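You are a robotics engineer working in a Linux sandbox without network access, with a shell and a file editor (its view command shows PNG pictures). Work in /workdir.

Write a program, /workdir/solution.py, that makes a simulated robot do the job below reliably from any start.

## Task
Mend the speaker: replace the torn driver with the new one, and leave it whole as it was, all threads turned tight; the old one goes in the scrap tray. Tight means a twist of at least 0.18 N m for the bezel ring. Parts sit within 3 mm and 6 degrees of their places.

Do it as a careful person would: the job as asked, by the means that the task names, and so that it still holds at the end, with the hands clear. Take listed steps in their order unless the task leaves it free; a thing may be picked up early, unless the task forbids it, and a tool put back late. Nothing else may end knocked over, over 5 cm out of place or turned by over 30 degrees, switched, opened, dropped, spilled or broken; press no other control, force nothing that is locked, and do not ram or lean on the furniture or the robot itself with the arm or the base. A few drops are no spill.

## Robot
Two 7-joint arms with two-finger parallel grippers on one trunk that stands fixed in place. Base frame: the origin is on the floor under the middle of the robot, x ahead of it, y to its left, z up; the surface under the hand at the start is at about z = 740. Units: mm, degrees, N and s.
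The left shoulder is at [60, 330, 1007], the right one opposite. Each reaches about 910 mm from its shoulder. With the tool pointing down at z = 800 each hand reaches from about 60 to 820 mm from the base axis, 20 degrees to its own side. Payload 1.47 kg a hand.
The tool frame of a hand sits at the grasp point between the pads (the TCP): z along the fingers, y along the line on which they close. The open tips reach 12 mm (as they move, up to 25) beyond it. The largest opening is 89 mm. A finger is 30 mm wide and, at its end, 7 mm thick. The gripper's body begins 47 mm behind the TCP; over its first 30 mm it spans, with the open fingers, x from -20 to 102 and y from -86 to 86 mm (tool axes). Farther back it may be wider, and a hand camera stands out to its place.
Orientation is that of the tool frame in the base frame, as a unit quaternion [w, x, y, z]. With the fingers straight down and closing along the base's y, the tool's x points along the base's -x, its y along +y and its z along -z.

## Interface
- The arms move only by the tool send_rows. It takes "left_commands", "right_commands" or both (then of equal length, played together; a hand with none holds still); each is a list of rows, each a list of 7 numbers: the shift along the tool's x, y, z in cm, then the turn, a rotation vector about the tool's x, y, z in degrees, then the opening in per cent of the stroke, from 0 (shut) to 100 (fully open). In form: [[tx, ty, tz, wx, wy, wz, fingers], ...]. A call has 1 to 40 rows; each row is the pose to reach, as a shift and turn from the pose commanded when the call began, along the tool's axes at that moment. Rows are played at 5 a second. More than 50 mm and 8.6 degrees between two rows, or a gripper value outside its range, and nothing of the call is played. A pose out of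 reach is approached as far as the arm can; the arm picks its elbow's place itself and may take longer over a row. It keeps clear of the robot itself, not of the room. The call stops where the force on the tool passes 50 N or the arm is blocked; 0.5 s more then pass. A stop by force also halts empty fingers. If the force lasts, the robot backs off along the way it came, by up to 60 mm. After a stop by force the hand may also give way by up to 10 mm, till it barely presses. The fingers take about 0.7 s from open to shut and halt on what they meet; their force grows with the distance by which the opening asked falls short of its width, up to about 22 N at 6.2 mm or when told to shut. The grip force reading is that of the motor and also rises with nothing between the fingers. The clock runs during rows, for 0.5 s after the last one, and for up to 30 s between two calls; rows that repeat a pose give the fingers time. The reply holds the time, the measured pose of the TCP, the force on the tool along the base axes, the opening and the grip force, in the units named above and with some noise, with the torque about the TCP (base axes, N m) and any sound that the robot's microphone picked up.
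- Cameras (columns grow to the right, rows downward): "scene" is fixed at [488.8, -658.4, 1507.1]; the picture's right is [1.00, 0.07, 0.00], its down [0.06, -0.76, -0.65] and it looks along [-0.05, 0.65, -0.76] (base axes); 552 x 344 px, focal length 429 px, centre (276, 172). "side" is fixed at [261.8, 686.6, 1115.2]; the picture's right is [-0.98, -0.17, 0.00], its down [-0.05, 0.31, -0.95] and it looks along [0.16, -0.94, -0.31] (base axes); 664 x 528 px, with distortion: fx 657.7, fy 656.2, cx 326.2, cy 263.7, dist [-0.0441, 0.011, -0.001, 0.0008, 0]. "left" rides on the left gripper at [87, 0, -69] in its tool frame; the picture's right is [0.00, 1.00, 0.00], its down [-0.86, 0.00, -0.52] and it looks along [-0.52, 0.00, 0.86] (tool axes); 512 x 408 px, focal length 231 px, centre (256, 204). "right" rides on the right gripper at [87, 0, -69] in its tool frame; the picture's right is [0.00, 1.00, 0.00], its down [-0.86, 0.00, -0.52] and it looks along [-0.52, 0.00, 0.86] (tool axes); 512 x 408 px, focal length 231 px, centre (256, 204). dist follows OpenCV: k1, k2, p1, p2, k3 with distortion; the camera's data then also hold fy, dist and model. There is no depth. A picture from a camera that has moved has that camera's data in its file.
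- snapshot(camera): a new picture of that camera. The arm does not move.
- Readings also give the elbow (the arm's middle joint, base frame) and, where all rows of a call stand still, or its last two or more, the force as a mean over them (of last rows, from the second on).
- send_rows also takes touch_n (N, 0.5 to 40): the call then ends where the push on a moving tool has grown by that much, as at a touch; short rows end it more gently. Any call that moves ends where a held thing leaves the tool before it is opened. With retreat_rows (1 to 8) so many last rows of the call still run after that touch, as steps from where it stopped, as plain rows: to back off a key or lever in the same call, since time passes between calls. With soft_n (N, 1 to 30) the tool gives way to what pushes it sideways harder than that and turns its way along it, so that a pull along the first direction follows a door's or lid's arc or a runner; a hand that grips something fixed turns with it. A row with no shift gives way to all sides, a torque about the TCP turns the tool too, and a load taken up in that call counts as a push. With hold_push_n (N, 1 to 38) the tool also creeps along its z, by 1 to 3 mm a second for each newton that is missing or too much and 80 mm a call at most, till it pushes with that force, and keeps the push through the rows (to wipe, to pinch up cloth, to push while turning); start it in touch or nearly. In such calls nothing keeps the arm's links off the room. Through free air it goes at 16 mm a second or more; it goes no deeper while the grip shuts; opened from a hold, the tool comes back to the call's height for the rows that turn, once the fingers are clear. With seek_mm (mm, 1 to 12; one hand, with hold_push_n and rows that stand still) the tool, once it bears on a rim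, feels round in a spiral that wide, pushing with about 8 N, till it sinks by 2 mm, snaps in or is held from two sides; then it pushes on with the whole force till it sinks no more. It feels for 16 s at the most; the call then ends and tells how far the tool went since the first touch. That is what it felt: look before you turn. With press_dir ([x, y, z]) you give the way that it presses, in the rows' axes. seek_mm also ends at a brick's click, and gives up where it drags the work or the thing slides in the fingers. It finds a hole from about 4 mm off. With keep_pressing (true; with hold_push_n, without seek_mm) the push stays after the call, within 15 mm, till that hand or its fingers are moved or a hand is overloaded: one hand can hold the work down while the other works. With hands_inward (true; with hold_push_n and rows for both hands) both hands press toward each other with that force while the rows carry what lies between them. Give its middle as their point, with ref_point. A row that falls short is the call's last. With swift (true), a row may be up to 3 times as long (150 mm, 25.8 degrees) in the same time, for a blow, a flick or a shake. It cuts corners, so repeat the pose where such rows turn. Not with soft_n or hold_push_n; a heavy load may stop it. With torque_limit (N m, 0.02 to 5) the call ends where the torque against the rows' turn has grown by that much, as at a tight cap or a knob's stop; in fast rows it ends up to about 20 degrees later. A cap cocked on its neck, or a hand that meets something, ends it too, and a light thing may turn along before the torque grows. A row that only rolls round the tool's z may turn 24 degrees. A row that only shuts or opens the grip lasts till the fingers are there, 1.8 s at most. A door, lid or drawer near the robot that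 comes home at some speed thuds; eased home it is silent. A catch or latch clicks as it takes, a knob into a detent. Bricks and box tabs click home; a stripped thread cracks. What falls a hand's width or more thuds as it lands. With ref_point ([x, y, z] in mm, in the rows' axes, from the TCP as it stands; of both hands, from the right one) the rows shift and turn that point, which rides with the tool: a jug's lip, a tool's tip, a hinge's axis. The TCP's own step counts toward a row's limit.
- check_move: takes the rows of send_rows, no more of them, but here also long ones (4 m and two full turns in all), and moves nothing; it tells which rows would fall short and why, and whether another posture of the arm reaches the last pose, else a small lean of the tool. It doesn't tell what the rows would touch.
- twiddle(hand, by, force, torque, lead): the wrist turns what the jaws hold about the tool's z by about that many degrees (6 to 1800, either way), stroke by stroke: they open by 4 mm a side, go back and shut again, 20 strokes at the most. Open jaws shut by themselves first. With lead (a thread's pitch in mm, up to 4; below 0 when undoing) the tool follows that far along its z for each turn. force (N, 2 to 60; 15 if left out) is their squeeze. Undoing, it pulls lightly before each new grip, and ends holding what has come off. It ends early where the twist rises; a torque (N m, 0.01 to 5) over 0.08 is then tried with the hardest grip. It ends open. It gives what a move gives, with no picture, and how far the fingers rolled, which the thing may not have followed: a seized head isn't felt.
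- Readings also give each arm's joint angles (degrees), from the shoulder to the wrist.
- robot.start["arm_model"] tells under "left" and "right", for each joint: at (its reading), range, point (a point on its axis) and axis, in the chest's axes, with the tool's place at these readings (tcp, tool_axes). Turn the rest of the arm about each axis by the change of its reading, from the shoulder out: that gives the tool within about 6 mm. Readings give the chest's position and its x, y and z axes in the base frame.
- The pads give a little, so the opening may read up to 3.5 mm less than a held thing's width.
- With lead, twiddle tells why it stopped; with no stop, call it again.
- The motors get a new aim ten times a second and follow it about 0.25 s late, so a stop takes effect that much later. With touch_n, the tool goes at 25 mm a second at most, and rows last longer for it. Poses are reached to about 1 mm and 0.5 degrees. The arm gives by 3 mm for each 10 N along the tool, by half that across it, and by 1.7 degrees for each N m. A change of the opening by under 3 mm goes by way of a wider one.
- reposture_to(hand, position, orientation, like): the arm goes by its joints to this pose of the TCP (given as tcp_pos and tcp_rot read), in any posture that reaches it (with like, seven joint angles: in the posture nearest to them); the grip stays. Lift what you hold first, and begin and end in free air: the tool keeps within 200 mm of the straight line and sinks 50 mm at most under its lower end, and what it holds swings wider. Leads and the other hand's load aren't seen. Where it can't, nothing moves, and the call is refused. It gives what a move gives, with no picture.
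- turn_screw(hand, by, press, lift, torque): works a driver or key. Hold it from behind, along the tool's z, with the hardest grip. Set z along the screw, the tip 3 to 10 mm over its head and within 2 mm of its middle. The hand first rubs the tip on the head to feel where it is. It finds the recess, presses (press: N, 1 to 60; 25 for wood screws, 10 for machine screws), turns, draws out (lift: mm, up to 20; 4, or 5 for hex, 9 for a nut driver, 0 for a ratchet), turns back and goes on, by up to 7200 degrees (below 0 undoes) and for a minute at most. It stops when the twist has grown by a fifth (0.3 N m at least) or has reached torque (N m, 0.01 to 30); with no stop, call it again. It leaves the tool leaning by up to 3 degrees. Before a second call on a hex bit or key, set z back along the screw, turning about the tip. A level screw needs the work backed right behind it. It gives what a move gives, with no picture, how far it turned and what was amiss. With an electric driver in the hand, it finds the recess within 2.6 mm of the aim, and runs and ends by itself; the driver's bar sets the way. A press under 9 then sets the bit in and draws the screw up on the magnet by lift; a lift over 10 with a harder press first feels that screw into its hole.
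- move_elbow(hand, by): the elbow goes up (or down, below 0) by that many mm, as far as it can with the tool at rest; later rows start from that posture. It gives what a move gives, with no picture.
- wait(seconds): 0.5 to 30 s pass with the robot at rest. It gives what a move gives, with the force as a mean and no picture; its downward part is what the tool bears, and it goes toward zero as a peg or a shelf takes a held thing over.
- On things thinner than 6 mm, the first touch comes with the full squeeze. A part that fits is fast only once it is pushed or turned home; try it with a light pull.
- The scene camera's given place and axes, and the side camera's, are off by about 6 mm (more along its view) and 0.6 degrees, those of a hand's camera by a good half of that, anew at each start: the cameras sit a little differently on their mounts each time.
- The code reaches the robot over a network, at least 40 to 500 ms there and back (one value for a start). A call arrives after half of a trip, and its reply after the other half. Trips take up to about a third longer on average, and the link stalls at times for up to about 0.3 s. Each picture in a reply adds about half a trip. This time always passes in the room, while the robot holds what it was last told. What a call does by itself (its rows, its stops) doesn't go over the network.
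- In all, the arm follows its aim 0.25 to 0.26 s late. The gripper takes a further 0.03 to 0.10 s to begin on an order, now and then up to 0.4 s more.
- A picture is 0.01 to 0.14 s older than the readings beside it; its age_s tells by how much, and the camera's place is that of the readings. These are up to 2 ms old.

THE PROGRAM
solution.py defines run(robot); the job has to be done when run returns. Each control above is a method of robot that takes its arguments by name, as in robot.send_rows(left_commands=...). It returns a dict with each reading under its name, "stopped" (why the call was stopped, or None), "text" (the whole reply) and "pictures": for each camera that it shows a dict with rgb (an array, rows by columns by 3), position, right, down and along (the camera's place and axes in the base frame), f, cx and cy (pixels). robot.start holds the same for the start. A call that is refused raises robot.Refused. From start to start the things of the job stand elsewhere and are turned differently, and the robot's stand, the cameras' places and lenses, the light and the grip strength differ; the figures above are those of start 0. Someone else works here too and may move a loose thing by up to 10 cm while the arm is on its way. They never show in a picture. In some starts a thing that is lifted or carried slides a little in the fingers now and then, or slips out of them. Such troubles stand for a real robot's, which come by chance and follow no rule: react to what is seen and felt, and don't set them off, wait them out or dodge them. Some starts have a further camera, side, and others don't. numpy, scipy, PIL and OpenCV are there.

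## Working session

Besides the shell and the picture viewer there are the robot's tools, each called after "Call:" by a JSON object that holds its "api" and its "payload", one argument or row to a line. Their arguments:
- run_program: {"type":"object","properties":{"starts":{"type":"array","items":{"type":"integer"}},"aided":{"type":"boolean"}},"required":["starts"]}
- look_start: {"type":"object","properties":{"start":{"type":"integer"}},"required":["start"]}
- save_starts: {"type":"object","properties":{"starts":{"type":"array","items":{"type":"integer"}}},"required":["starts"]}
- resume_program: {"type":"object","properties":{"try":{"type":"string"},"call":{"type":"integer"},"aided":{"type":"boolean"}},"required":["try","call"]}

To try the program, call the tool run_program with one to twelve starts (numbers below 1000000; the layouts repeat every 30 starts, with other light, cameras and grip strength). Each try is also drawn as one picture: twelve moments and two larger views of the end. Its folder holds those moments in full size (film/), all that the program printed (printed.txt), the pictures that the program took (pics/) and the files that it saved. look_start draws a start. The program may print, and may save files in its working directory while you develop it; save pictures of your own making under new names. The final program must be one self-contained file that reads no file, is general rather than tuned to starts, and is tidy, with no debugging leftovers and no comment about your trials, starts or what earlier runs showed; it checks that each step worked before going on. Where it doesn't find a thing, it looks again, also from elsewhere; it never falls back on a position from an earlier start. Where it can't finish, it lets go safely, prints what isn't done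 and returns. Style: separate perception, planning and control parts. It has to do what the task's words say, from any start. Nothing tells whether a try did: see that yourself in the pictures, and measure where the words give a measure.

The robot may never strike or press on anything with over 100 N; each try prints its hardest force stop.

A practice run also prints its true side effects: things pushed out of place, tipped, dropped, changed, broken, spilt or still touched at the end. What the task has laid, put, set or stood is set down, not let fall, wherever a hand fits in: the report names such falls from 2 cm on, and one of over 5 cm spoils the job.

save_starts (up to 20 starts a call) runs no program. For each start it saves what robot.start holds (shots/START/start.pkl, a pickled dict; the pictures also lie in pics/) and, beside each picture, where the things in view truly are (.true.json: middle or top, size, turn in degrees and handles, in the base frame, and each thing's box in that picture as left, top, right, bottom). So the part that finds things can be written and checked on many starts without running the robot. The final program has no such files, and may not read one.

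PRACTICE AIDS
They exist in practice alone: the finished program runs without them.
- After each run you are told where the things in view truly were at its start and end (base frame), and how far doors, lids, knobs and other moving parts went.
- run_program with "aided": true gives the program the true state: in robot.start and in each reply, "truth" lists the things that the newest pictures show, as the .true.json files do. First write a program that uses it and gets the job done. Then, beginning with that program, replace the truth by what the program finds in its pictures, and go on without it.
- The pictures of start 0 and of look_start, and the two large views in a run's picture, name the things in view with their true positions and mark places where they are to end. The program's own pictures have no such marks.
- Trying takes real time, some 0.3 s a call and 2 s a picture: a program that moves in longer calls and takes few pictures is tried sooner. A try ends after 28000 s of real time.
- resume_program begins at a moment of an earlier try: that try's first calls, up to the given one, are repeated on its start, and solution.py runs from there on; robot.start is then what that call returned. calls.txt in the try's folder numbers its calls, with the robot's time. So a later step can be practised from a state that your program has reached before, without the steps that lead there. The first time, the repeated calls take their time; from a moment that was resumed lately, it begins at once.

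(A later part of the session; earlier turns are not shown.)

```bash
cd /workdir && ls && wc -l src/* && cat build.sh && cat src/00_head.py src/10_models.py
```

```text
__pycache__
build.sh
col.py
data.py
dev.py
e1.py
exp.py
lib0.py
lib1.py
mont.py
pics
runs
shots
solution.py
src
start0
t1.py
t2.py
t3.py
truth.py
tune.py
tune2.py
unwrap.py
v1.py
v2.py
v3.py
view
  121 src/00_head.py
  154 src/10_models.py
  410 src/20_perception.py
  235 src/30_planning.py
  365 src/40_control.py
  277 src/50_job.py
   60 src/dev_hooks.py
   34 src/dev_rec.py
 1656 total
#!/bin/bash
# build.sh final | dev [experiment.py]
cd /workdir
cat src/[0-5]*.py > solution.py
if [ "$1" = dev ]; then cat src/dev_rec.py src/dev_hooks.py $2 >> solution.py; fi
python3 -m py_compile solution.py && wc -l solution.py
"""Mend the can speaker: swap its torn driver for the new one.

The program has four parts:
  models      the shapes of the parts, of the holder and of the gripper;
  perception  finds things in the pictures of the hand cameras;
  planning    chooses hands, grips, free places and paths;
  control     moves the arms, and runs the job with a check after each step.

Units are mm, degrees, N and N m; positions are in the robot's base frame.
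"""
import functools
import itertools
from dataclasses import dataclass, field

import cv2
import numpy as np
from scipy import ndimage
from scipy.optimize import least_squares
from scipy.spatial.transform import Rotation

UP = np.array([0.0, 0.0, 1.0])


class Trouble(Exception):
    """The job cannot go on."""


class Setback(Exception):
    """A step went wrong in a way that another attempt may put right."""


def unit(vector):
    vector = np.asarray(vector, float)
    return vector / max(np.linalg.norm(vector), 1e-9)


def at(xy, z):
    return np.array([xy[0], xy[1], z], float)


def apart(a, b):
    """Horizontal distance between two points."""
    return float(np.hypot(a[0] - b[0], a[1] - b[1]))


def heading_vector(heading):
    return np.array([np.cos(np.radians(heading)), np.sin(np.radians(heading)), 0.0])


def turn(rotvec):
    return Rotation.from_rotvec(rotvec, degrees=True).as_matrix()


def rotvec_of(matrix):
    return Rotation.from_matrix(matrix).as_rotvec(degrees=True)


def angle_between(a, b):
    return float(np.degrees(np.arccos(np.clip(unit(a) @ unit(b), -1.0, 1.0))))


def tool_axes(yaw=0.0, pitch=0.0):
    """Tool orientation. At (0, 0) the fingers point down, close along y and the
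    camera is on the robot's side; a positive pitch raises the camera's side."""
    return turn([0, 0, yaw]) @ np.diag([-1.0, 1.0, -1.0]) @ turn([0, pitch, 0])


def heading_of(vector):
    return float(np.degrees(np.arctan2(vector[1], vector[0])))


def yaw_of(axes):
    return float(np.degrees(np.arctan2(-axes[0, 1], axes[1, 1])))


@dataclass
class Frame:
    """A rigid pose: an origin and three axes as columns."""
    origin: np.ndarray
    axes: np.ndarray

    @classmethod
    def along(cls, origin, axis):
        """A frame whose z is `axis`, for things that are round about it."""
        z = unit(axis)
        x = unit(np.cross([0.0, 1.0, 0.0] if abs(z[1]) < 0.9 else [1.0, 0.0, 0.0], z))
        return cls(np.asarray(origin, float), np.column_stack([x, np.cross(z, x), z]))

    @property
    def axis(self):
        return self.axes[:, 2]

    @property
    def tilt(self):
        return angle_between(self.axis, UP)

    def to_world(self, points):
        return np.asarray(points) @ self.axes.T + self.origin

    def to_local(self, points):
        return (np.asarray(points) - self.origin) @ self.axes

    def __matmul__(self, other):
        return Frame(self.to_world(other.origin), self.axes @ other.axes)

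    def inverse(self):
        return Frame(-self.origin @ self.axes, self.axes.T)

    def shifted(self, shift):
        return Frame(self.origin + shift, self.axes)

    def raised(self, height):
        return self.shifted(height * UP)

    def change_to(self, other):
        """The six numbers that nudge this frame onto the other."""
        return np.concatenate([other.origin - self.origin, rotvec_of(other.axes @ self.axes.T)])

    def nudged(self, change):
        """Shift and turn about its own origin by six numbers in the parent's axes."""
        return Frame(self.origin + change[:3], turn(change[3:]) @ self.axes)


# =============================================================================
# Models
# =============================================================================

@dataclass(eq=False)
class Part:
    """A thing that is round about its z axis. Its frame sits in the middle of its
    top face; all figures are (radius, height) pairs in that frame."""
    name: str
    section: list               # outline of the solid
    edges: list                 # circles that show as edges
    patches: list               # circles of a known shade: (radius, height, shade)
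    rests: tuple = (0.0,)       # tilts at which it can lie on a table
    pinch: float = 0.0          # the height at which the pads hold it
    bite: float = 0.0           # how far the finger tips reach past that, gripping from above
    solid: np.ndarray = field(init=False)

    CELL = 0.25

    def __post_init__(self):
        outline = np.array(self.section, float)
        self.radius, self.height = outline[:, 0].max(), -outline[:, 1].min()
        cells = np.zeros((int(self.height / self.CELL) + 3, int(self.radius / self.CELL) + 3), np.uint8)
        cv2.fillPoly(cells, [np.int32(outline * [1, -1] / self.CELL + [0, 1])], 1)
        self.solid = cv2.erode(cells, np.ones((5, 5), np.uint8)).astype(bool)

    def contains(self, points):
        column = (np.hypot(points[..., 0], points[..., 1]) / self.CELL).astype(int)
        row = (1 - points[..., 2] / self.CELL).astype(int)
        return self.solid[row.clip(0, self.solid.shape[0] - 1), column.clip(0, self.solid.shape[1] - 1)]

    def crossed(self, points, eye, start=1.5):
        """Whether the line from each point toward the eye runs through the solid."""
        way = eye - points
        steps = np.arange(start, 2.2 * self.radius, 1.5)[:, None]
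        return self.contains(points[..., None, :] + steps * way[..., None, :]).any(-1)

    @functools.cache
    def patches_in_sight(self, polar):
        """Points of each shade, and points of the ground round it (under None), that
        show to an eye in its x-z plane, this many degrees off its axis."""
        eye, groups = 200 * np.array([np.sin(np.radians(polar)), 0.0, np.cos(np.radians(polar))]), {}
        for radius, height, shade in self.patches:
            points = circle(radius, height, 16)
            groups.setdefault(shade, []).append(points[~self.crossed(points, eye)])
        halo = np.vstack([circle(self.radius + 4, 1, 16), circle(self.radius + 4, -0.3 * self.height, 16)])
        groups[None] = [halo[~self.crossed(halo, eye, start=-2.2 * self.radius)]]
        return {shade: np.vstack(points) for shade, points in groups.items()}

    def underside(self, tilt):
        """How far its lowest point lies below the middle of its top face."""
        sine, cosine = np.sin(np.radians(tilt)), np.cos(np.radians(tilt))
        return max(r * sine - h * cosine for r, h in self.section)

    def middle(self, pose):
        return pose.origin - pose.axis * self.height / 2

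    def outline(self, pose):
        """Points round the corners of its section."""
        return pose.to_world(np.vstack([circle(r, h, 20) for r, h in self.section if r > 10]))

    def resting(self, xy, floor, tilt=0.0, heading=0.0):
        """Its pose with its middle over xy, lying on a level surface."""
        axis = np.cos(np.radians(tilt)) * UP + np.sin(np.radians(tilt)) * heading_vector(heading)
        return Frame.along(at(xy + axis[:2] * self.height / 2, floor + self.underside(tilt)), axis)


def circle(radius, height, count):
    angles = 2 * np.pi * (np.arange(count) + 0.5) / count
    return np.column_stack([radius * np.cos(angles), radius * np.sin(angles), np.full(count, height)])


def driver_model(name, cone):
    return Part(
        name,
        section=[(0, -9), (6, -9), (17, -3), (20, -0.5), (24, 0), (24, -7), (21, -8), (13, -18),
                 (15, -19), (15, -28), (0, -28)],
        edges=[(17.2, -2.9), (23.65, -0.85), (23.8, -6.7), (14.9, -27.2)],
        patches=[(20.5, 0.5, "black"), (24.3, -3.5, "black"), (15.3, -24, "black"), (8, -28.3, "black"),
                 (2.5, -5, "black"), (14, -4.5, cone), (11, -6, cone)],
        rests=(0.0, 67.0, 180.0), pinch=-3.5, bite=3.2)


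NEW_DRIVER = driver_model("new driver", "pale")
TORN_DRIVER = driver_model("torn driver", "dull")
GRILLE = Part(
    "grille",
    section=[(0, 0), (24, 0), (24, -8), (22, -8), (22, -2), (0, -2)],
    edges=[(23.5, -0.5), (23.8, -7.35)],
    patches=[(21, 0.3, "grey"), (14, 0.3, "grey"), (6, 0.3, "grey"), (24.3, -4, "grey"),
             (18, -2.3, "grey"), (8, -2.3, "grey")],
    rests=(0.0, 180.0), pinch=-4.0, bite=2.8)
RING = Part(
    "bezel ring",
    section=[(21, 0), (29.5, 0), (29.5, -30), (25, -30), (25, -3), (21, -3)],
    edges=[(28.9, -0.5), (21.25, -0.3), (29.1, -28.5), (25.1, -29.9)],
    patches=[(23.5, 0.3, "grey"), (27, 0.3, "grey"), (27.5, -30.3, "grey"), (29.8, -22, "plain")],
    rests=(0.0, 90.0, 180.0), pinch=-10.0, bite=13.0)
SPEAKER = Part(
    "speaker",
    section=[(0, -3), (21, -3), (21, 0), (29.5, 0), (29.5, -30), (32, -32), (32, -85), (0, -85)],
    edges=RING.edges[:2],
    patches=[(23.5, 0.3, "grey"), (27, 0.3, "grey"), (12, -2.7, "grey"), (32.3, -36, "teal"),
             (32.3, -48, "teal")])

# Heights over the table.
NOMINAL_TABLE = 740.0
SPEAKER_TOP = 95.0
SEATS = {NEW_DRIVER: 84.0, TORN_DRIVER: 84.0, GRILLE: 92.0, RING: SPEAKER_TOP}   # of the parts' tops
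NECK_TOP = 76.0
RING_RISE = 6.0             # the ring's top lies this much higher at the start of its thread
THREAD_PITCH = 2.0

# Half length, half width and height of the holder's plate, its tabs and its jaws.
HOLDER_BLOCKS = [(63.0, 45.0, 10.0), (84.0, 12.0, 6.0), (53.0, 28.0, 40.0)]
TRAY_BLOCK = (65.0, 55.0, 25.0)
TRAY_FLOOR = 4.0
LEAFLET_HALF_WIDTH, LEAFLET_HEIGHT, LEAFLET_LEAN = 210.0, 265.0, 0.65   # lean: mm back per mm up


def rectangle(half_length, half_width, height, spacing=6.0):
    """Points along a level rectangle."""
    x = np.linspace(-half_length, half_length, int(2 * half_length / spacing) + 2)
    y = np.linspace(-half_width, half_width, int(2 * half_width / spacing) + 2)
    return np.array([(a, b, height) for a in x for b in y[[0, -1]]] + [(a, b, height) for a in x[[0, -1]] for b in y])


# The gripper, in its tool frame. Boxes are pairs of a low and a high corner.
STROKE = 88.9
FINGER_HALF_WIDTH = 15.0
BODY_BOXES = np.array([((-22, -86, -77), (30, 86, -47)), ((0, -55, -100), (104, 55, -47)),
                       ((-45, -60, -300), (60, 60, -77))], float)


def tip_reach(width):
    """How far the finger tips reach beyond the TCP at an opening."""
    return float(np.interp(width, [0, 35, 48, 53, 62, 76, 89], [24.5, 24.6, 23.3, 22.5, 20.7, 17.0, 12.5]))


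def finger_boxes(width):
    """Boxes round the pads and the links behind them."""
    tip, inner = tip_reach(width), width / 2
    one_side = [((-FINGER_HALF_WIDTH, inner, tip - 12), (FINGER_HALF_WIDTH, inner + 8, tip)),
                ((-FINGER_HALF_WIDTH, inner, tip - 38), (FINGER_HALF_WIDTH, inner + 14, tip - 12)),
                ((-18, inner - 2, -47), (18, inner + 34, tip - 38))]
    other_side = [((a[0], -b[1], a[2]), (b[0], -a[1], b[2])) for a, b in one_side]
    return np.array(one_side + other_side, float)


def gripper_boxes(width):
    return np.vstack([finger_boxes(width), BODY_BOXES])
```

```bash
cd /workdir && cat src/20_perception.py
```

```text
# =============================================================================
# Perception
# =============================================================================

def ramp(values, low, high):
    return np.clip((values - low) / (high - low), 0.0, 1.0)


def log_colours(rgb):
    """Log brightness and warmth (red against blue) of each pixel."""
    logs = np.log(cv2.GaussianBlur(rgb.astype(np.float32), (0, 0), 0.9) + 4.0)
    return logs.mean(2), logs[..., 0] - logs[..., 2]


def table_warmth(rgb):
    """The warmth of the beige table, which fills much of a hand camera's picture."""
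    light, warmth = log_colours(rgb)
    upper = slice(0, int(0.6 * rgb.shape[0]))
    bright = warmth[upper][light[upper] > np.median(light[upper]) - 0.3]
    counts, bins = np.histogram(bright, np.arange(-0.2, 0.8, 0.01))
    return float(bins[ndimage.gaussian_filter1d(counts.astype(float), 2.0).argmax()] + 0.005)


class View:
    """A picture of a hand camera, with its shades told apart against the table's."""

    def __init__(self, picture, tool, width, mount, warmth_of_table):
        self.tool, self.fingers = tool, finger_boxes(width + 1.0)
        axes = np.column_stack([picture["right"], picture["down"], picture["along"]])
        self.given = Frame(np.array(picture["position"], float), Rotation.from_matrix(axes).as_matrix())
        self.remount(mount)
        self.focal = np.array([picture["f"], picture.get("fy", picture["f"])])
        self.centre = np.array([picture["cx"], picture["cy"]]) - 0.5
        rgb = np.asarray(picture["rgb"]).astype(np.float32)
        if np.any(picture.get("dist", 0.0)):
            lens = np.array([[self.focal[0], 0, self.centre[0]], [0, self.focal[1], self.centre[1]], [0, 0, 1]])
            rgb = cv2.undistort(rgb, lens, np.array(picture["dist"], float))
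        self.size = np.array(rgb.shape[1::-1])
        self._sort_shades(rgb, warmth_of_table)

    def _sort_shades(self, rgb, warmth_of_table):
        light, warmth = log_colours(rgb)
        warmth = warmth - warmth_of_table
        beige = (np.abs(warmth) < 0.09) & (light > np.percentile(light, 90) - 1.0)
        usual = np.median(light[beige]) if beige.sum() > 500 else np.percentile(light, 75)
        share = cv2.blur(beige.astype(np.float32), (81, 81))
        nearby = (cv2.blur(np.float32(light * beige), (81, 81)) + 0.03 * usual) / (share + 0.03)
        light = light - nearby
        teal, yellow = ramp(-warmth, 0.65, 1.0), ramp(warmth, 0.35, 0.6)
        dark = ramp(-light, 0.85, 1.3)
        neutral = ramp(-warmth, 0.07, 0.19) * (1 - teal)
        self.shades = {
            "teal": teal,
            "yellow": yellow * (1 - ramp(-light, 1.3, 1.8)),
            "black": ramp(-light, 0.65, 1.15) * (1 - teal),
            "grey": neutral * (1 - dark),
            "pale": neutral * ramp(light, -0.75, -0.35),
            "dull": ramp(-light, 0.3, 0.7) * ramp(warmth, -0.12, 0.05),
            "plain": (1 - neutral) * (1 - dark) * (1 - teal) * (1 - ramp(warmth, 0.2, 0.4)),
        }
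        tint = rgb[..., 0] - np.exp(warmth_of_table) * rgb[..., 2]
        self.contrast = np.float32(np.dstack([rgb.mean(2), 2.0 * tint]) / np.exp(nearby)[..., None])

    def remount(self, mount):
        """Correct the camera's given place by a shift and a turn in its own axes."""
        self.camera = self.given @ Frame(np.array(mount[:3]), turn(mount[3:]))

    def project(self, points):
        local = self.camera.to_local(points)
        return self.focal * local[..., :2] / np.maximum(local[..., 2:], 1.0) + self.centre

    def on_level(self, pixels, z):
        """Where the rays through these pixels meet a level plane."""
        flat = (np.asarray(pixels, float) - self.centre) / self.focal
        rays = np.concatenate([flat, np.ones_like(flat[..., :1])], -1) @ self.camera.axes.T
        return self.camera.origin + rays * (z - self.camera.origin[2]) / np.minimum(rays[..., 2:], -1e-3)

    def shows(self, points):
        """Whether points lie in the picture and not behind the hand's own gripper."""
        pixels = self.project(points)
        inside = ((pixels > 3) & (pixels < self.size - 4)).all(-1) & (pixels[..., 1] < 0.87 * self.size[1])
        eye = self.tool.to_local(self.camera.origin)
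        way = np.moveaxis(self.tool.to_local(points) - eye, -1, 0).reshape(3, -1)
        way[np.abs(way) < 1e-6] = 1e-6
        first, second = ((self.fingers[:, corner] - eye)[..., None] / way for corner in (0, 1))
        enter, leave = np.minimum(first, second).max(1), np.maximum(first, second).min(1)
        return inside & ~((enter < leave) & (enter < 1.0) & (leave > 0.0)).any(0).reshape(inside.shape)

    def pixel_numbers(self, points, shifts):
        """Indices into the flattened picture, for each point moved by each shift."""
        x, y, z = np.float32(self.camera.to_local(points).T[..., None]) + np.float32(shifts @ self.camera.axes).T[:, None]
        z = np.maximum(z, 1)
        column, row = (np.int32(v / z * float(f) + float(c + 0.5)).clip(0, n - 1)
                       for v, f, c, n in zip((x, y), self.focal, self.centre, self.size))
        return row * self.size[0] + column

    def shade(self, name, points):
        pixels = np.rint(self.project(points)).astype(int).clip(0, self.size - 1)
        return self.shades[name][pixels[..., 1], pixels[..., 0]]

    def shade_where_seen(self, name, points):
        return np.where(self.shows(points), self.shade(name, points), np.nan)

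    def contrast_at(self, pixels):
        flat = np.float32(pixels).reshape(-1, pixels.shape[-2], 2)
        values = cv2.remap(self.contrast, flat[..., 0], flat[..., 1], cv2.INTER_CUBIC,
                           borderMode=cv2.BORDER_REPLICATE)
        return values.reshape(*pixels.shape[:-1], 2)


def shade_scores(part, views, pose, ground=None, shifts=np.zeros((1, 3))):
    """How well the part's shades, and the ground's shade round it, match the pictures,
    from 0 to 1, for the pose moved by each of the shifts."""
    scores, weight = np.zeros(len(shifts)), 0.0
    for view in views:
        x, y, z = pose.to_local(view.camera.origin)
        spin = np.arctan2(y, x)
        facing = Frame(pose.origin, pose.axes @ [[np.cos(spin), -np.sin(spin), 0], [np.sin(spin), np.cos(spin), 0], [0, 0, 1]])
        groups = part.patches_in_sight(3 * round(np.degrees(np.arctan2(np.hypot(x, y), z)) / 3))
        points = facing.to_world(np.vstack(list(groups.values())))
        names = np.repeat(np.arange(len(groups)), [len(group) for group in groups.values()])
        names[~view.shows(points)] = -1
        pixels = view.pixel_numbers(points, shifts)
        for number, shade in enumerate(groups):
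            chosen = names == number
            if chosen.sum() >= 4 and (shade or ground):
                importance = min(1.0, chosen.sum() / 12) * (1.0 if shade else 0.6)
                scores += importance * view.shades[shade or ground].ravel()[pixels[chosen]].mean(0)
                weight += importance
    return scores / max(weight, 1.2)


@dataclass
class Marks:
    """Edges seen along short arcs of a part's circles in one view."""
    view: View
    points: np.ndarray      # the arcs' middles in the part's frame
    normals: np.ndarray     # across the edge, in the picture
    pixels: np.ndarray      # where the edge was seen
    weights: np.ndarray
    expected: int           # arcs that should be in sight

    def misses(self, pose):
        return ((self.view.project(pose.to_world(self.points)) - self.pixels) * self.normals).sum(1)


def mark_edges(part, view, pose, reach):
    """Look for the part's edges within `reach` pixels of where the pose puts them."""
    arcs, per_arc, step = 24, 5, 0.5
    points = np.stack([circle(r, h, arcs * per_arc) for r, h in part.edges])
    pixels = view.project(pose.to_world(points))
    tangents = np.roll(pixels, -1, 1) - np.roll(pixels, 1, 1)
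    normals = tangents[..., ::-1] * [1, -1] / (np.linalg.norm(tangents, axis=-1, keepdims=True) + 1e-9)
    points, pixels, normals = (a.reshape(-1, per_arc, a.shape[-1]) for a in (points, pixels, normals))
    seen = ~part.crossed(points[:, ::2], pose.to_local(view.camera.origin)).any(1)
    seen &= view.shows(pose.to_world(points[:, ::2])).all(1)
    points, pixels, normals = points[seen], pixels[seen], normals[seen]
    if not seen.any():
        return Marks(view, np.zeros((0, 3)), np.zeros((0, 2)), np.zeros((0, 2)), np.zeros(0), 0)
    offsets = np.arange(-reach - 2.0, reach + 2.01, step)
    profiles = view.contrast_at(pixels[:, :, None] + offsets[:, None] * normals[:, :, None]).mean(1)
    slopes = np.linalg.norm(ndimage.gaussian_filter1d(profiles, 1.2, axis=1, order=1, mode="nearest"), axis=2) / step
    peaks = (slopes >= np.roll(slopes, 1, 1)) & (slopes >= np.roll(slopes, -1, 1)) & (np.abs(offsets) <= reach)
    best = (peaks * np.sqrt(slopes) * np.exp(-0.5 * (offsets / reach) ** 2)).argmax(1).clip(1, len(offsets) - 2)
    rows = np.arange(len(best))
    before, peak, after = slopes[rows, best - 1], slopes[rows, best], slopes[rows, best + 1]
    offset = offsets[best] + step * np.clip(0.5 * (after - before) / (2 * peak - before - after + 1e-9), -1, 1)
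    weights = ramp(peak, 0.02, 0.09) * peaks[rows, best]
    middle = per_arc // 2
    return Marks(view, points[:, middle], normals[:, middle],
                 pixels[:, middle] + offset[:, None] * normals[:, middle], weights, len(best))


PIXEL_NOISE = 0.3


def robust(misses):
    """Residuals whose squares grow only slowly for outliers."""
    return np.sign(misses) * np.sqrt(4.0 * np.log1p((misses / PIXEL_NOISE) ** 2 / 4.0))


def edge_support(marks, pose):
    """The share of the arcs in sight that have an edge right where they should."""
    hits = sum((m.weights * (np.abs(m.misses(pose)) < 0.9)).sum() for m in marks)
    return float(hits / max(sum(m.expected for m in marks), 16 * len(marks)))


@dataclass
class Sighting:
    pose: Frame
    edges: float
    shades: float

    @property
    def score(self):
        return self.edges + self.shades

    @property
    def sure(self):
        return self.edges > 0.45 and self.shades > 0.55 and self.score > 1.2


def fit_pose(part, views, guess, leeway, axes=np.eye(3), ground=None):
    """Fit the part's circles to the edges in the views. `leeway` says how far the
    guess may be off along and about `axes`: three shifts, then three turns."""
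    def moved(change):
        scaled = change * leeway
        return guess.nudged(np.concatenate([axes @ scaled[:3], axes @ scaled[3:]]))

    def residuals(change):
        pose = moved(change)
        return np.concatenate([change] + [m.weights * robust(m.misses(pose)) for m in marks])

    change = np.zeros(6)
    for reach in (4.0, 2.5, 1.5):
        marks = [mark_edges(part, view, moved(change), reach) for view in views]
        change = least_squares(residuals, change, method="lm", xtol=1e-3, ftol=1e-3).x
    pose = moved(change)
    return Sighting(pose, edge_support(marks, pose), float(shade_scores(part, views, pose, ground)[0]))


def grid(middle, span, step):
    """Level points within `span` of a middle."""
    line = np.arange(-span, span + 0.1, step)
    x, y = (a.ravel() for a in np.meshgrid(line, line))
    return np.column_stack([x, y, 0 * x])[np.hypot(x, y) <= span + 0.1] + middle


def best_shift(part, views, pose, span, step, ground=None):
    """The pose, moved on the level to where the part's shades match best."""
    shifts = grid(np.zeros(3), span, step)
    return pose.shifted(shifts[shade_scores(part, views, pose, ground, shifts).argmax()])


UPRIGHT = np.array([8.0, 8.0, 0.4, 0.3, 0.3, 0.01])
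UPRIGHT_AT_ANY_HEIGHT = np.array([10.0, 10.0, 12.0, 0.3, 0.3, 0.01])


def find_speaker(views, table):
    """The top of the whole speaker: a steel ring over a teal can. The leaflet has
    teal pictures too, but they don't match the shape from every side."""
    sightings = []
    for view in views:
        count, _, sizes, middles = cv2.connectedComponentsWithStats(np.uint8(view.shades["teal"] > 0.5))
        for blob in sorted(range(1, count), key=lambda k: -sizes[k, cv2.CC_STAT_AREA])[:5]:
            guess = Frame.along(at(view.on_level(middles[blob], table + 50), table + SPEAKER_TOP), UP)
            guess = best_shift(SPEAKER, views, guess, 60, 3)
            sightings.append(fit_pose(SPEAKER, views, guess, UPRIGHT_AT_ANY_HEIGHT))
    best = max(sightings, key=lambda s: s.edges + 3 * s.shades, default=None)
    return best if best and best.shades > 0.62 else None


MOUNT_LEEWAY = np.array([4.0, 4.0, 8.0, 0.3, 0.3, 0.3])


def calibrate(views, top):
    """From views of the speaker's ring all round, solve for the camera's seat on the
    hand and for the ring's top together. Returns (mount, top, edge support)."""
    def state(change):
        for view in views:
            view.remount(change[:6] * MOUNT_LEEWAY)
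        return Frame.along(top + 10.0 * change[6:], UP)

    def residuals(change, shape):
        pose = state(change)
        return np.concatenate([change] + [m.weights * shape(m.misses(pose)) for m in marks])

    change, marks = np.zeros(9), []
    for view in views:
        guesses = [best_shift(SPEAKER, [view], state(change).shifted(dz * UP), 24, 1.5) for dz in (-8, 0, 8)]
        alone = max((fit_pose(SPEAKER, [view], g, UPRIGHT_AT_ANY_HEIGHT) for g in guesses),
                    key=lambda s: s.score)
        marks.append(mark_edges(SPEAKER, view, alone.pose, 1.5))
    change = least_squares(residuals, change, args=(lambda misses: misses,), loss="soft_l1").x
    for reach in (2.5, 1.5):
        pose = state(change)
        marks = [mark_edges(SPEAKER, view, pose, reach) for view in views]
        change = least_squares(residuals, change, args=(robust,), method="lm").x
    pose = state(change)
    return change[:6] * MOUNT_LEEWAY, pose.origin, min(edge_support([m], pose) for m in marks)


def mean_shade(views, name, points, unseen):
    """A shade at points, averaged over the views that show them."""
    values = np.array([view.shade_where_seen(name, points) for view in views])
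    counts = np.isfinite(values).sum(0)
    return np.where(counts > 0, np.nansum(values, 0) / np.maximum(counts, 1), unseen)


def find_holder(views, foot):
    """The holder's frame at the speaker's foot, with x along its length."""
    points = np.vstack([rectangle(length - 4, width - 4, height) for length, width, height in HOLDER_BLOCKS[:2]])
    frames = [Frame(foot, turn([0, 0, yaw])) for yaw in range(0, 180, 3)]
    return min(frames, key=lambda frame: mean_shade(views, "plain", frame.to_world(points), 0.5).mean())


def find_tray(views, table):
    """The tray's frame on the table. Its footprint is what looks yellow both at
    the level of its foot and at the level of its rim."""
    cell, found = 2.5, []
    line = np.arange(-400, 400, cell)
    for view in views:
        middle = view.on_level(view.centre, table)
        points = middle + np.stack(np.broadcast_arrays(line[None], line[:, None], 0.0), -1)
        yellow = (view.shade("yellow", points + 2 * UP) > 0.5) & (view.shade("yellow", points + TRAY_BLOCK[2] * UP) > 0.5)
        yellow = cv2.morphologyEx(np.uint8(yellow), cv2.MORPH_CLOSE, np.ones((5, 5), np.uint8))
        for contour in cv2.findContours(yellow, cv2.RETR_EXTERNAL, cv2.CHAIN_APPROX_SIMPLE)[0]:
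            xy, sides, yaw = cv2.minAreaRect(np.float32(line[contour[:, 0]]))
            misfit = abs(max(sides) - 2 * TRAY_BLOCK[0]) + abs(min(sides) - 2 * TRAY_BLOCK[1])
            yaw += 90 if sides[0] < sides[1] else 0
            found.append((misfit, Frame(middle + at(xy, 0), turn([0, 0, yaw]))))
    misfit, tray = min(found, key=lambda pair: pair[0], default=(np.inf, None))
    return tray if misfit < 35 else None


def tray_is_at(view, tray):
    """Whether the tray's rim shows where it was last seen."""
    rim = tray.to_world(rectangle(TRAY_BLOCK[0] - 10, TRAY_BLOCK[1] - 10, TRAY_BLOCK[2]))
    plain = view.shade_where_seen("plain", rim)
    return np.isfinite(plain).sum() > 10 and np.nanmean(plain) < 0.12


def find_leaflet(views, foot):
    """The foot line of the leaflet that leans behind the speaker, where bare table
    meets white paper. The frame's x points away under it, its y runs along it."""
    away, along = np.arange(50.0, 340.0, 3.0), np.arange(-450.0, 451.0, 10.0)
    points = np.stack(np.broadcast_arrays(away[:, None], along[None], 0.0), -1)
    best, leaflet = 6.0, None
    for yaw in range(-30, 31, 2):
        frame = Frame(foot, turn([0, 0, yaw]))
        plain, pale = (mean_shade(views, name, frame.to_world(points), np.nan) for name in ("plain", "pale"))
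        edge = np.nan_to_num(plain[:-4] * pale[4:] - 0.25)
        support = ndimage.uniform_filter1d(edge, 43, axis=1, mode="constant") * 43
        row, column = np.unravel_index(support.argmax(), support.shape)
        if support.max() > best:
            best, leaflet = support.max(), Frame(frame.to_world(points[row + 2, column]), frame.axes)
    return leaflet


def is_bare(views, spot, radius):
    """Whether one of the views shows nothing but table round a spot."""
    points = grid(spot, radius, 7.0)
    return any(np.nan_to_num(view.shade_where_seen("plain", points)).mean() > 0.94 for view in views)


AT_REST = np.array([8.0, 8.0, 0.3, 0.3, 0.3, 3.0])
ANY_WAY = np.array([8.0, 8.0, 6.0, 12.0, 12.0, 12.0])
IN_HAND = np.array([5.0, 0.5, 5.0, 0.7, 10.0, 0.7])


def confirm(part, views, pose, ground=None, span=15):
    """The part close to a pose, at that pose's height and tilt, or None."""
    guesses = (pose, best_shift(part, views, pose, span, 1.5, ground))
    best = max((fit_pose(part, views, guess, AT_REST, ground=ground) for guess in guesses), key=lambda s: s.score)
    return best if best.sure else None


def find_in_hand(part, view, expected):
    """A held part, which can slide and swivel between the pads, or None."""
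    axes = view.tool.axes
    best = fit_pose(part, [view], expected, IN_HAND, axes)
    if best.edges < 0.7:
        for x, z, swivel in itertools.product((-8, -4, 0, 4, 8), (-3, 1, 5, 9), (-14, 0, 14)):
            guess = expected.nudged(np.concatenate([axes @ [x, 0, z], axes @ [0, swivel, 0]]))
            best = max(best, fit_pose(part, [view], guess, IN_HAND, axes), key=lambda s: s.score)
    return best if best.sure else None


def ways_to_lie(part, xy, floor, tilts, spacing):
    """The part's poses over xy at each tilt, with headings `spacing` degrees apart."""
    return [part.resting(xy, floor, tilt, heading) for tilt in tilts
            for heading in (range(0, 360, spacing) if 0 < tilt < 180 else [0])]


def spot_part(part, view, places, tilts):
    """Where the part may lie in a view from high up, the likeliest first.
    `places` holds (point on the ground, the ground's shade) for each place to try."""
    patch, shifts, scored = grid(np.zeros(3), 14, 4.0), grid(np.zeros(3), 18, 3.0), []
    for point, ground in places:
        probes = point + patch + part.height / 2 * UP
        if np.nan_to_num(1 - view.shade_where_seen(ground, probes)).mean() > 0.25:
            for pose in ways_to_lie(part, point[:2], point[2], tilts, 30):
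                scores = shade_scores(part, [view], pose, ground, shifts)
                scored.append((scores.max(), pose.shifted(shifts[scores.argmax()]), ground))
    scored.sort(key=lambda entry: -entry[0])
    sightings = [fit_pose(part, [view], pose, AT_REST, ground=ground) for _, pose, ground in scored[:30]]
    distinct = []
    for sighting in sorted(sightings, key=lambda s: -s.score):
        if all(apart(sighting.pose.origin, other.pose.origin) > 35 for other in distinct):
            distinct.append(sighting)
    return [sighting for sighting in distinct if sighting.score > 0.9]


def make_out(part, views, guesses, ground):
    """The pose that fits several close views best, starting from many guesses, or None."""
    shifts, scored = grid(np.zeros(3), 21, 3.0), []
    for guess in guesses:
        scores = shade_scores(part, views, guess, ground, shifts)
        scored.append((scores.max(), guess.shifted(shifts[scores.argmax()])))
    scored.sort(key=lambda entry: -entry[0])
    sightings = []
    for _, guess in scored[:10]:
        for _ in range(2):
            sighting = fit_pose(part, views, guess, ANY_WAY, ground=ground)
            guess = sighting.pose
        sightings.append(sighting)
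    best = max(sightings, key=lambda s: s.score)
    return best if best.sure else None
```

```bash
cd /workdir && cat src/30_planning.py
```

```text
# =============================================================================
# Planning
# =============================================================================

@dataclass
class Scene:
    """What is known of the table and the things on it."""
    table: float = NOMINAL_TABLE
    holder: Frame = None        # on the table, under the speaker's middle
    tray: Frame = None
    leaflet: Frame = None
    parts: dict = field(default_factory=dict)       # where each part was last seen or left
    survey: list = field(default_factory=list)      # views of the table from high up

    def seat(self, part):
        return Frame.along(self.holder.origin + SEATS[part] * UP, UP)

    def on_speaker(self, point):
        return apart(point, self.holder.origin) < 40 and point[2] > self.table + 60

    def in_tray(self, point, margin=0.0):
        return self.tray is not None and (np.abs(self.tray.to_local(point)[:2]) < np.add(TRAY_BLOCK[:2], margin)).all()

    def on_holder(self, point, margin=0.0):
        return (np.abs(self.holder.to_local(point)[:2]) < np.add(HOLDER_BLOCKS[0][:2], margin)).all()

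    def under_leaflet(self, point):
        if self.leaflet is None:
            return False
        away, along, _ = self.leaflet.to_local(point)
        return away > 0 and abs(along) < LEAFLET_HALF_WIDTH

    def ground(self, point):
        """The point of the table, the tray or the holder's plate under a point, and its shade."""
        if self.in_tray(point):
            return at(point, self.table + TRAY_FLOOR), "yellow"
        if self.on_holder(point):
            return at(point, self.table + HOLDER_BLOCKS[0][2]), None
        return at(point, self.table), "plain"

    def obstacles(self, without=None):
        """Points on everything that a hand could run into, but for one part."""
        fixed = [rectangle(*block) for block in HOLDER_BLOCKS] + [circle(32, z, 30) for z in (48, 56, 63)]
        clouds = [self.holder.to_world(np.vstack(fixed + [circle(24, NECK_TOP, 24)]))]
        clouds += [part.outline(pose) for part, pose in self.parts.items() if part is not without]
        if self.tray is not None:
            clouds.append(self.tray.to_world(rectangle(*TRAY_BLOCK)))
        if self.leaflet is not None:
            along = np.arange(-LEAFLET_HALF_WIDTH - 15, LEAFLET_HALF_WIDTH + 16, 15)
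            face = [(LEAFLET_LEAN * z, y, z) for z in np.arange(5, LEAFLET_HEIGHT + 10, 15) for y in along]
            clouds.append(self.leaflet.to_world(face))
        return np.vstack(clouds)


def clearance(tool, boxes, obstacles):
    """The gap between boxes that ride with the tool and the nearest obstacle; below 0 inside."""
    local = tool.to_local(obstacles)[:, None]
    return float(np.maximum(boxes[:, 0] - local, local - boxes[:, 1]).max(-1).min())


def lowest_corner(tool, boxes):
    return tool.origin[2] + float((boxes * tool.axes[2]).min(1).sum(1).min())


def raised_clear(tool, boxes, obstacles, floor, margin=12.0):
    """The tool's pose, raised till its boxes are over `floor` and clear of all obstacles."""
    tool = tool.raised(max(0.0, floor - lowest_corner(tool, boxes)))
    for _ in range(100):
        gap = clearance(tool, boxes, obstacles)
        if gap >= margin:
            break
        tool = tool.raised(max(3.0, margin - gap))
    return tool


def route(start, goal, yaws, boxes, obstacles, floor):
    """Poses from over the start to over the goal, turning from the first of the yaws
    to the second, no higher than the floor and the obstacles on the way call for."""
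    leans = [rotvec_of(tool_axes(yaw).T @ pose.axes) for yaw, pose in zip(yaws, (start, goal))]
    distance = apart(start.origin, goal.origin)
    count = int(max(distance / 30, (abs(yaws[1] - yaws[0]) + np.linalg.norm(leans[1] - leans[0])) / 15)) + 2
    shares, poses = np.linspace(0, 1, count), []
    for share in shares:
        origin = at(start.origin + share * (goal.origin - start.origin), min(start.origin[2], goal.origin[2]))
        axes = tool_axes(yaws[0] + share * (yaws[1] - yaws[0])) @ turn(leans[0] + share * (leans[1] - leans[0]))
        poses.append(raised_clear(Frame(origin, axes), boxes, obstacles, floor))
    heights = np.array([pose.origin[2] for pose in poses])
    heights = ndimage.maximum_filter1d(heights, 3, mode="nearest")
    heights[[0, -1]] = np.maximum(heights[[0, -1]], [start.origin[2], goal.origin[2]])
    heights = (heights - distance * np.abs(shares[:, None] - shares)).max(1)
    return [Frame(at(pose.origin, z), pose.axes) for pose, z in zip(poses, heights)]


PITCH_RANGE = (-25.0, 66.0)     # how far the hand can lean close to the table
EASY_YAW = 20.0                 # toward the hand's own side, where its wrist has room both ways


def yaw_choices(outward):
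    """Yaws that the wrist can take, each with a cost for leaving the easy one."""
    return [(outward * yaw, abs(yaw - EASY_YAW) / 40) for yaw in range(-10, 261, 15)]


def open_width(part):
    return 2 * part.radius + 15


def grip_pose(part, pose, axes, floor):
    """The tool's pose for holding a part, with the finger tips kept off the floor,
    and how much of their usual reach past the pinch that costs."""
    pinch = pose.to_world([0, 0, part.pinch])
    bite = part.bite if angle_between(-axes[:, 2], pose.axis) < 10 else 9.0
    corner = FINGER_HALF_WIDTH * abs(axes[2, 0]) + (open_width(part) / 2 + 7) * abs(axes[2, 1])
    possible = min(bite, (pinch[2] - floor - 1.2 - corner) / max(-axes[2, 2], 0.1))
    return Frame(pinch + axes[:, 2] * (possible - tip_reach(2 * part.radius)), axes), min(bite, part.bite) - possible


def grip_orientations(pose, outward):
    """Tool axes for gripping a part, each with a cost. A part that lies on its side is
    best gripped with the hand leaning so that leaning the other way stands it up."""
    if not 40 < pose.tilt < 140:
        up = pose.axis * np.sign(pose.axis[2])
        lean = turn(unit(np.cross(UP, up)) * angle_between(UP, up))
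        return [(lean @ tool_axes(yaw), cost) for yaw, cost in yaw_choices(outward)]
    options = []
    for way, yaw in ((-1, heading_of(pose.axis)), (1, heading_of(pose.axis) + 180)):
        for pitch in np.linspace(*PITCH_RANGE, 14):
            then = pitch + way * pose.tilt
            rights_it = PITCH_RANGE[0] - 3 <= then <= PITCH_RANGE[1] + 3
            options.append((tool_axes(yaw, pitch), abs(pitch) / 30 + (0 if rights_it else 6)))
    return options


def rank_by_room(options, width, obstacles):
    """Tool poses, given with their costs, ordered by cost and by the room round the hand."""
    boxes = gripper_boxes(width)
    return [tool for tool, _ in sorted(options, key=lambda o: o[1] - 1.5 * min(clearance(o[0], boxes, obstacles), 8.0))]


def plan_grips(scene, part, pose, outward):
    """Tool poses for gripping a part, the best first."""
    floor, options = scene.ground(part.middle(pose))[0][2], []
    for axes, cost in grip_orientations(pose, outward):
        tool, lost_bite = grip_pose(part, pose, axes, floor)
        options.append((tool, cost + 3 * max(lost_bite, 0.0)))
    if scene.on_speaker(pose.origin) and pose.tilt < 5:
        return [tool for tool, _ in sorted(options, key=lambda option: option[1])]
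    return rank_by_room(options, open_width(part), scene.obstacles(without=part))


def swivel_of(grasp):
    """The pitch of the hand at which a part held this way is upright."""
    return float(np.degrees(np.arctan2(grasp.axis[0], -grasp.axis[2])))


def tool_for(grasp, origin, axes):
    """The tool's pose that puts the top of the held part at `origin`."""
    return Frame(origin - axes @ grasp.origin, axes)


def free_spots(scene, part, near, room):
    """Bare places on the table with room round them, the handiest first."""
    others = scene.obstacles(without=part)
    others = others[others[:, 2] < scene.table + 100]
    ranked = []
    for spot in grid(scene.holder.origin, 320, 20.0):
        forward = spot[0] - scene.holder.origin[0]
        if -125 <= forward <= 20 and apart(spot, scene.holder.origin) > 125 and not scene.in_tray(spot):
            gap = np.hypot(*(others - spot)[:, :2].T).min()
            if gap > 50:
                ranked.append((apart(spot, near) + 4 * max(room - gap, 0) + max(-forward - 70, 0), spot))
    return (spot for _, spot in sorted(ranked, key=lambda entry: entry[0]) if is_bare(scene.survey, spot, 42))


def plan_set_down(scene, part, grasp, spot, outward):
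    """Tool poses that rest the held part on a spot: upright where the hand can lean
    that far, else as it lies in the hand. The best come first."""
    pitch = swivel_of(grasp)
    if not PITCH_RANGE[0] - 6 <= pitch <= PITCH_RANGE[1] + 6:
        tilt = min(part.rests[1:], key=lambda rest: abs(rest - abs(pitch)))
        pitch = np.clip(pitch - np.sign(pitch) * tilt, *PITCH_RANGE)
    options = []
    for yaw, cost in yaw_choices(outward):
        axes = tool_axes(yaw, pitch)
        axis = axes @ grasp.axis
        pose = part.resting(spot[:2], spot[2], angle_between(axis, UP), heading_of(axis))
        options.append((tool_for(grasp, pose.origin, axes), cost))
    return rank_by_room(options, open_width(part), scene.obstacles(without=part))


def lookouts(scene, near):
    """Places to look for a part from: over where it was, then all over the table."""
    middle = scene.holder.origin
    sweep = [middle + [x, y, 0] for x in (-110, 50) for y in (-420, -200, 0, 200, 420)]
    return [near] + sorted(sweep, key=lambda point: apart(point, near))


def places_to_try(scene, part, middle, span):
    """Points of the ground round `middle` on which a part could lie, with their shades."""
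    taken = [other.middle(pose) for other, pose in scene.parts.items() if other is not part]
    points = [point for point in grid(middle, span, 24.0)
              if not scene.under_leaflet(point) and apart(point, scene.holder.origin) > 45
              and all(apart(point, other) > 20 for other in taken)]
    return [(scene.ground(point)[0], "yellow" if scene.in_tray(point) else "plain") for point in points]


def poses_to_try(scene, part, point):
    """Ways in which a part may lie at a point, and the shade of the ground there."""
    leaning = (22.0, 45.0, 158.0)
    if scene.on_speaker(point):
        below = [SEATS[other] for other, pose in scene.parts.items()
                 if other is not part and scene.on_speaker(pose.origin)]
        floors = np.arange(SEATS[part] - part.height, max(below + [NECK_TOP]) + 1, 6.0)
        return [pose for floor in floors for pose in
                ways_to_lie(part, point[:2], scene.table + floor, (0.0, 22.0, 180.0), 45)], None
    spot, ground = scene.ground(point)
    crowded = scene.on_holder(point, 45) or scene.in_tray(point, 30)
    tilts = part.rests + (leaning if crowded else ())
    return ways_to_lie(part, spot[:2], spot[2], tilts, 20 if not crowded else 30), ground


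def settled(scene, part, pose, within=4.0):
    """A pose that is nearly one of the part's resting poses, made exactly so."""
    middle = part.middle(pose)
    tilt = min(part.rests, key=lambda rest: abs(rest - pose.tilt))
    if scene.on_speaker(pose.origin):
        exact = Frame.along(at(pose.origin, scene.seat(part).origin[2]), UP)
        return exact if pose.tilt < 2 and abs(exact.origin[2] - pose.origin[2]) < 1.2 else pose
    exact = part.resting(middle[:2], scene.ground(middle)[0][2], tilt, heading_of(pose.axis))
    return exact if abs(tilt - pose.tilt) < within and abs(exact.origin[2] - pose.origin[2]) < within else pose


def at_height(pose, z):
    return Frame(at(pose.origin, z), pose.axes)
```

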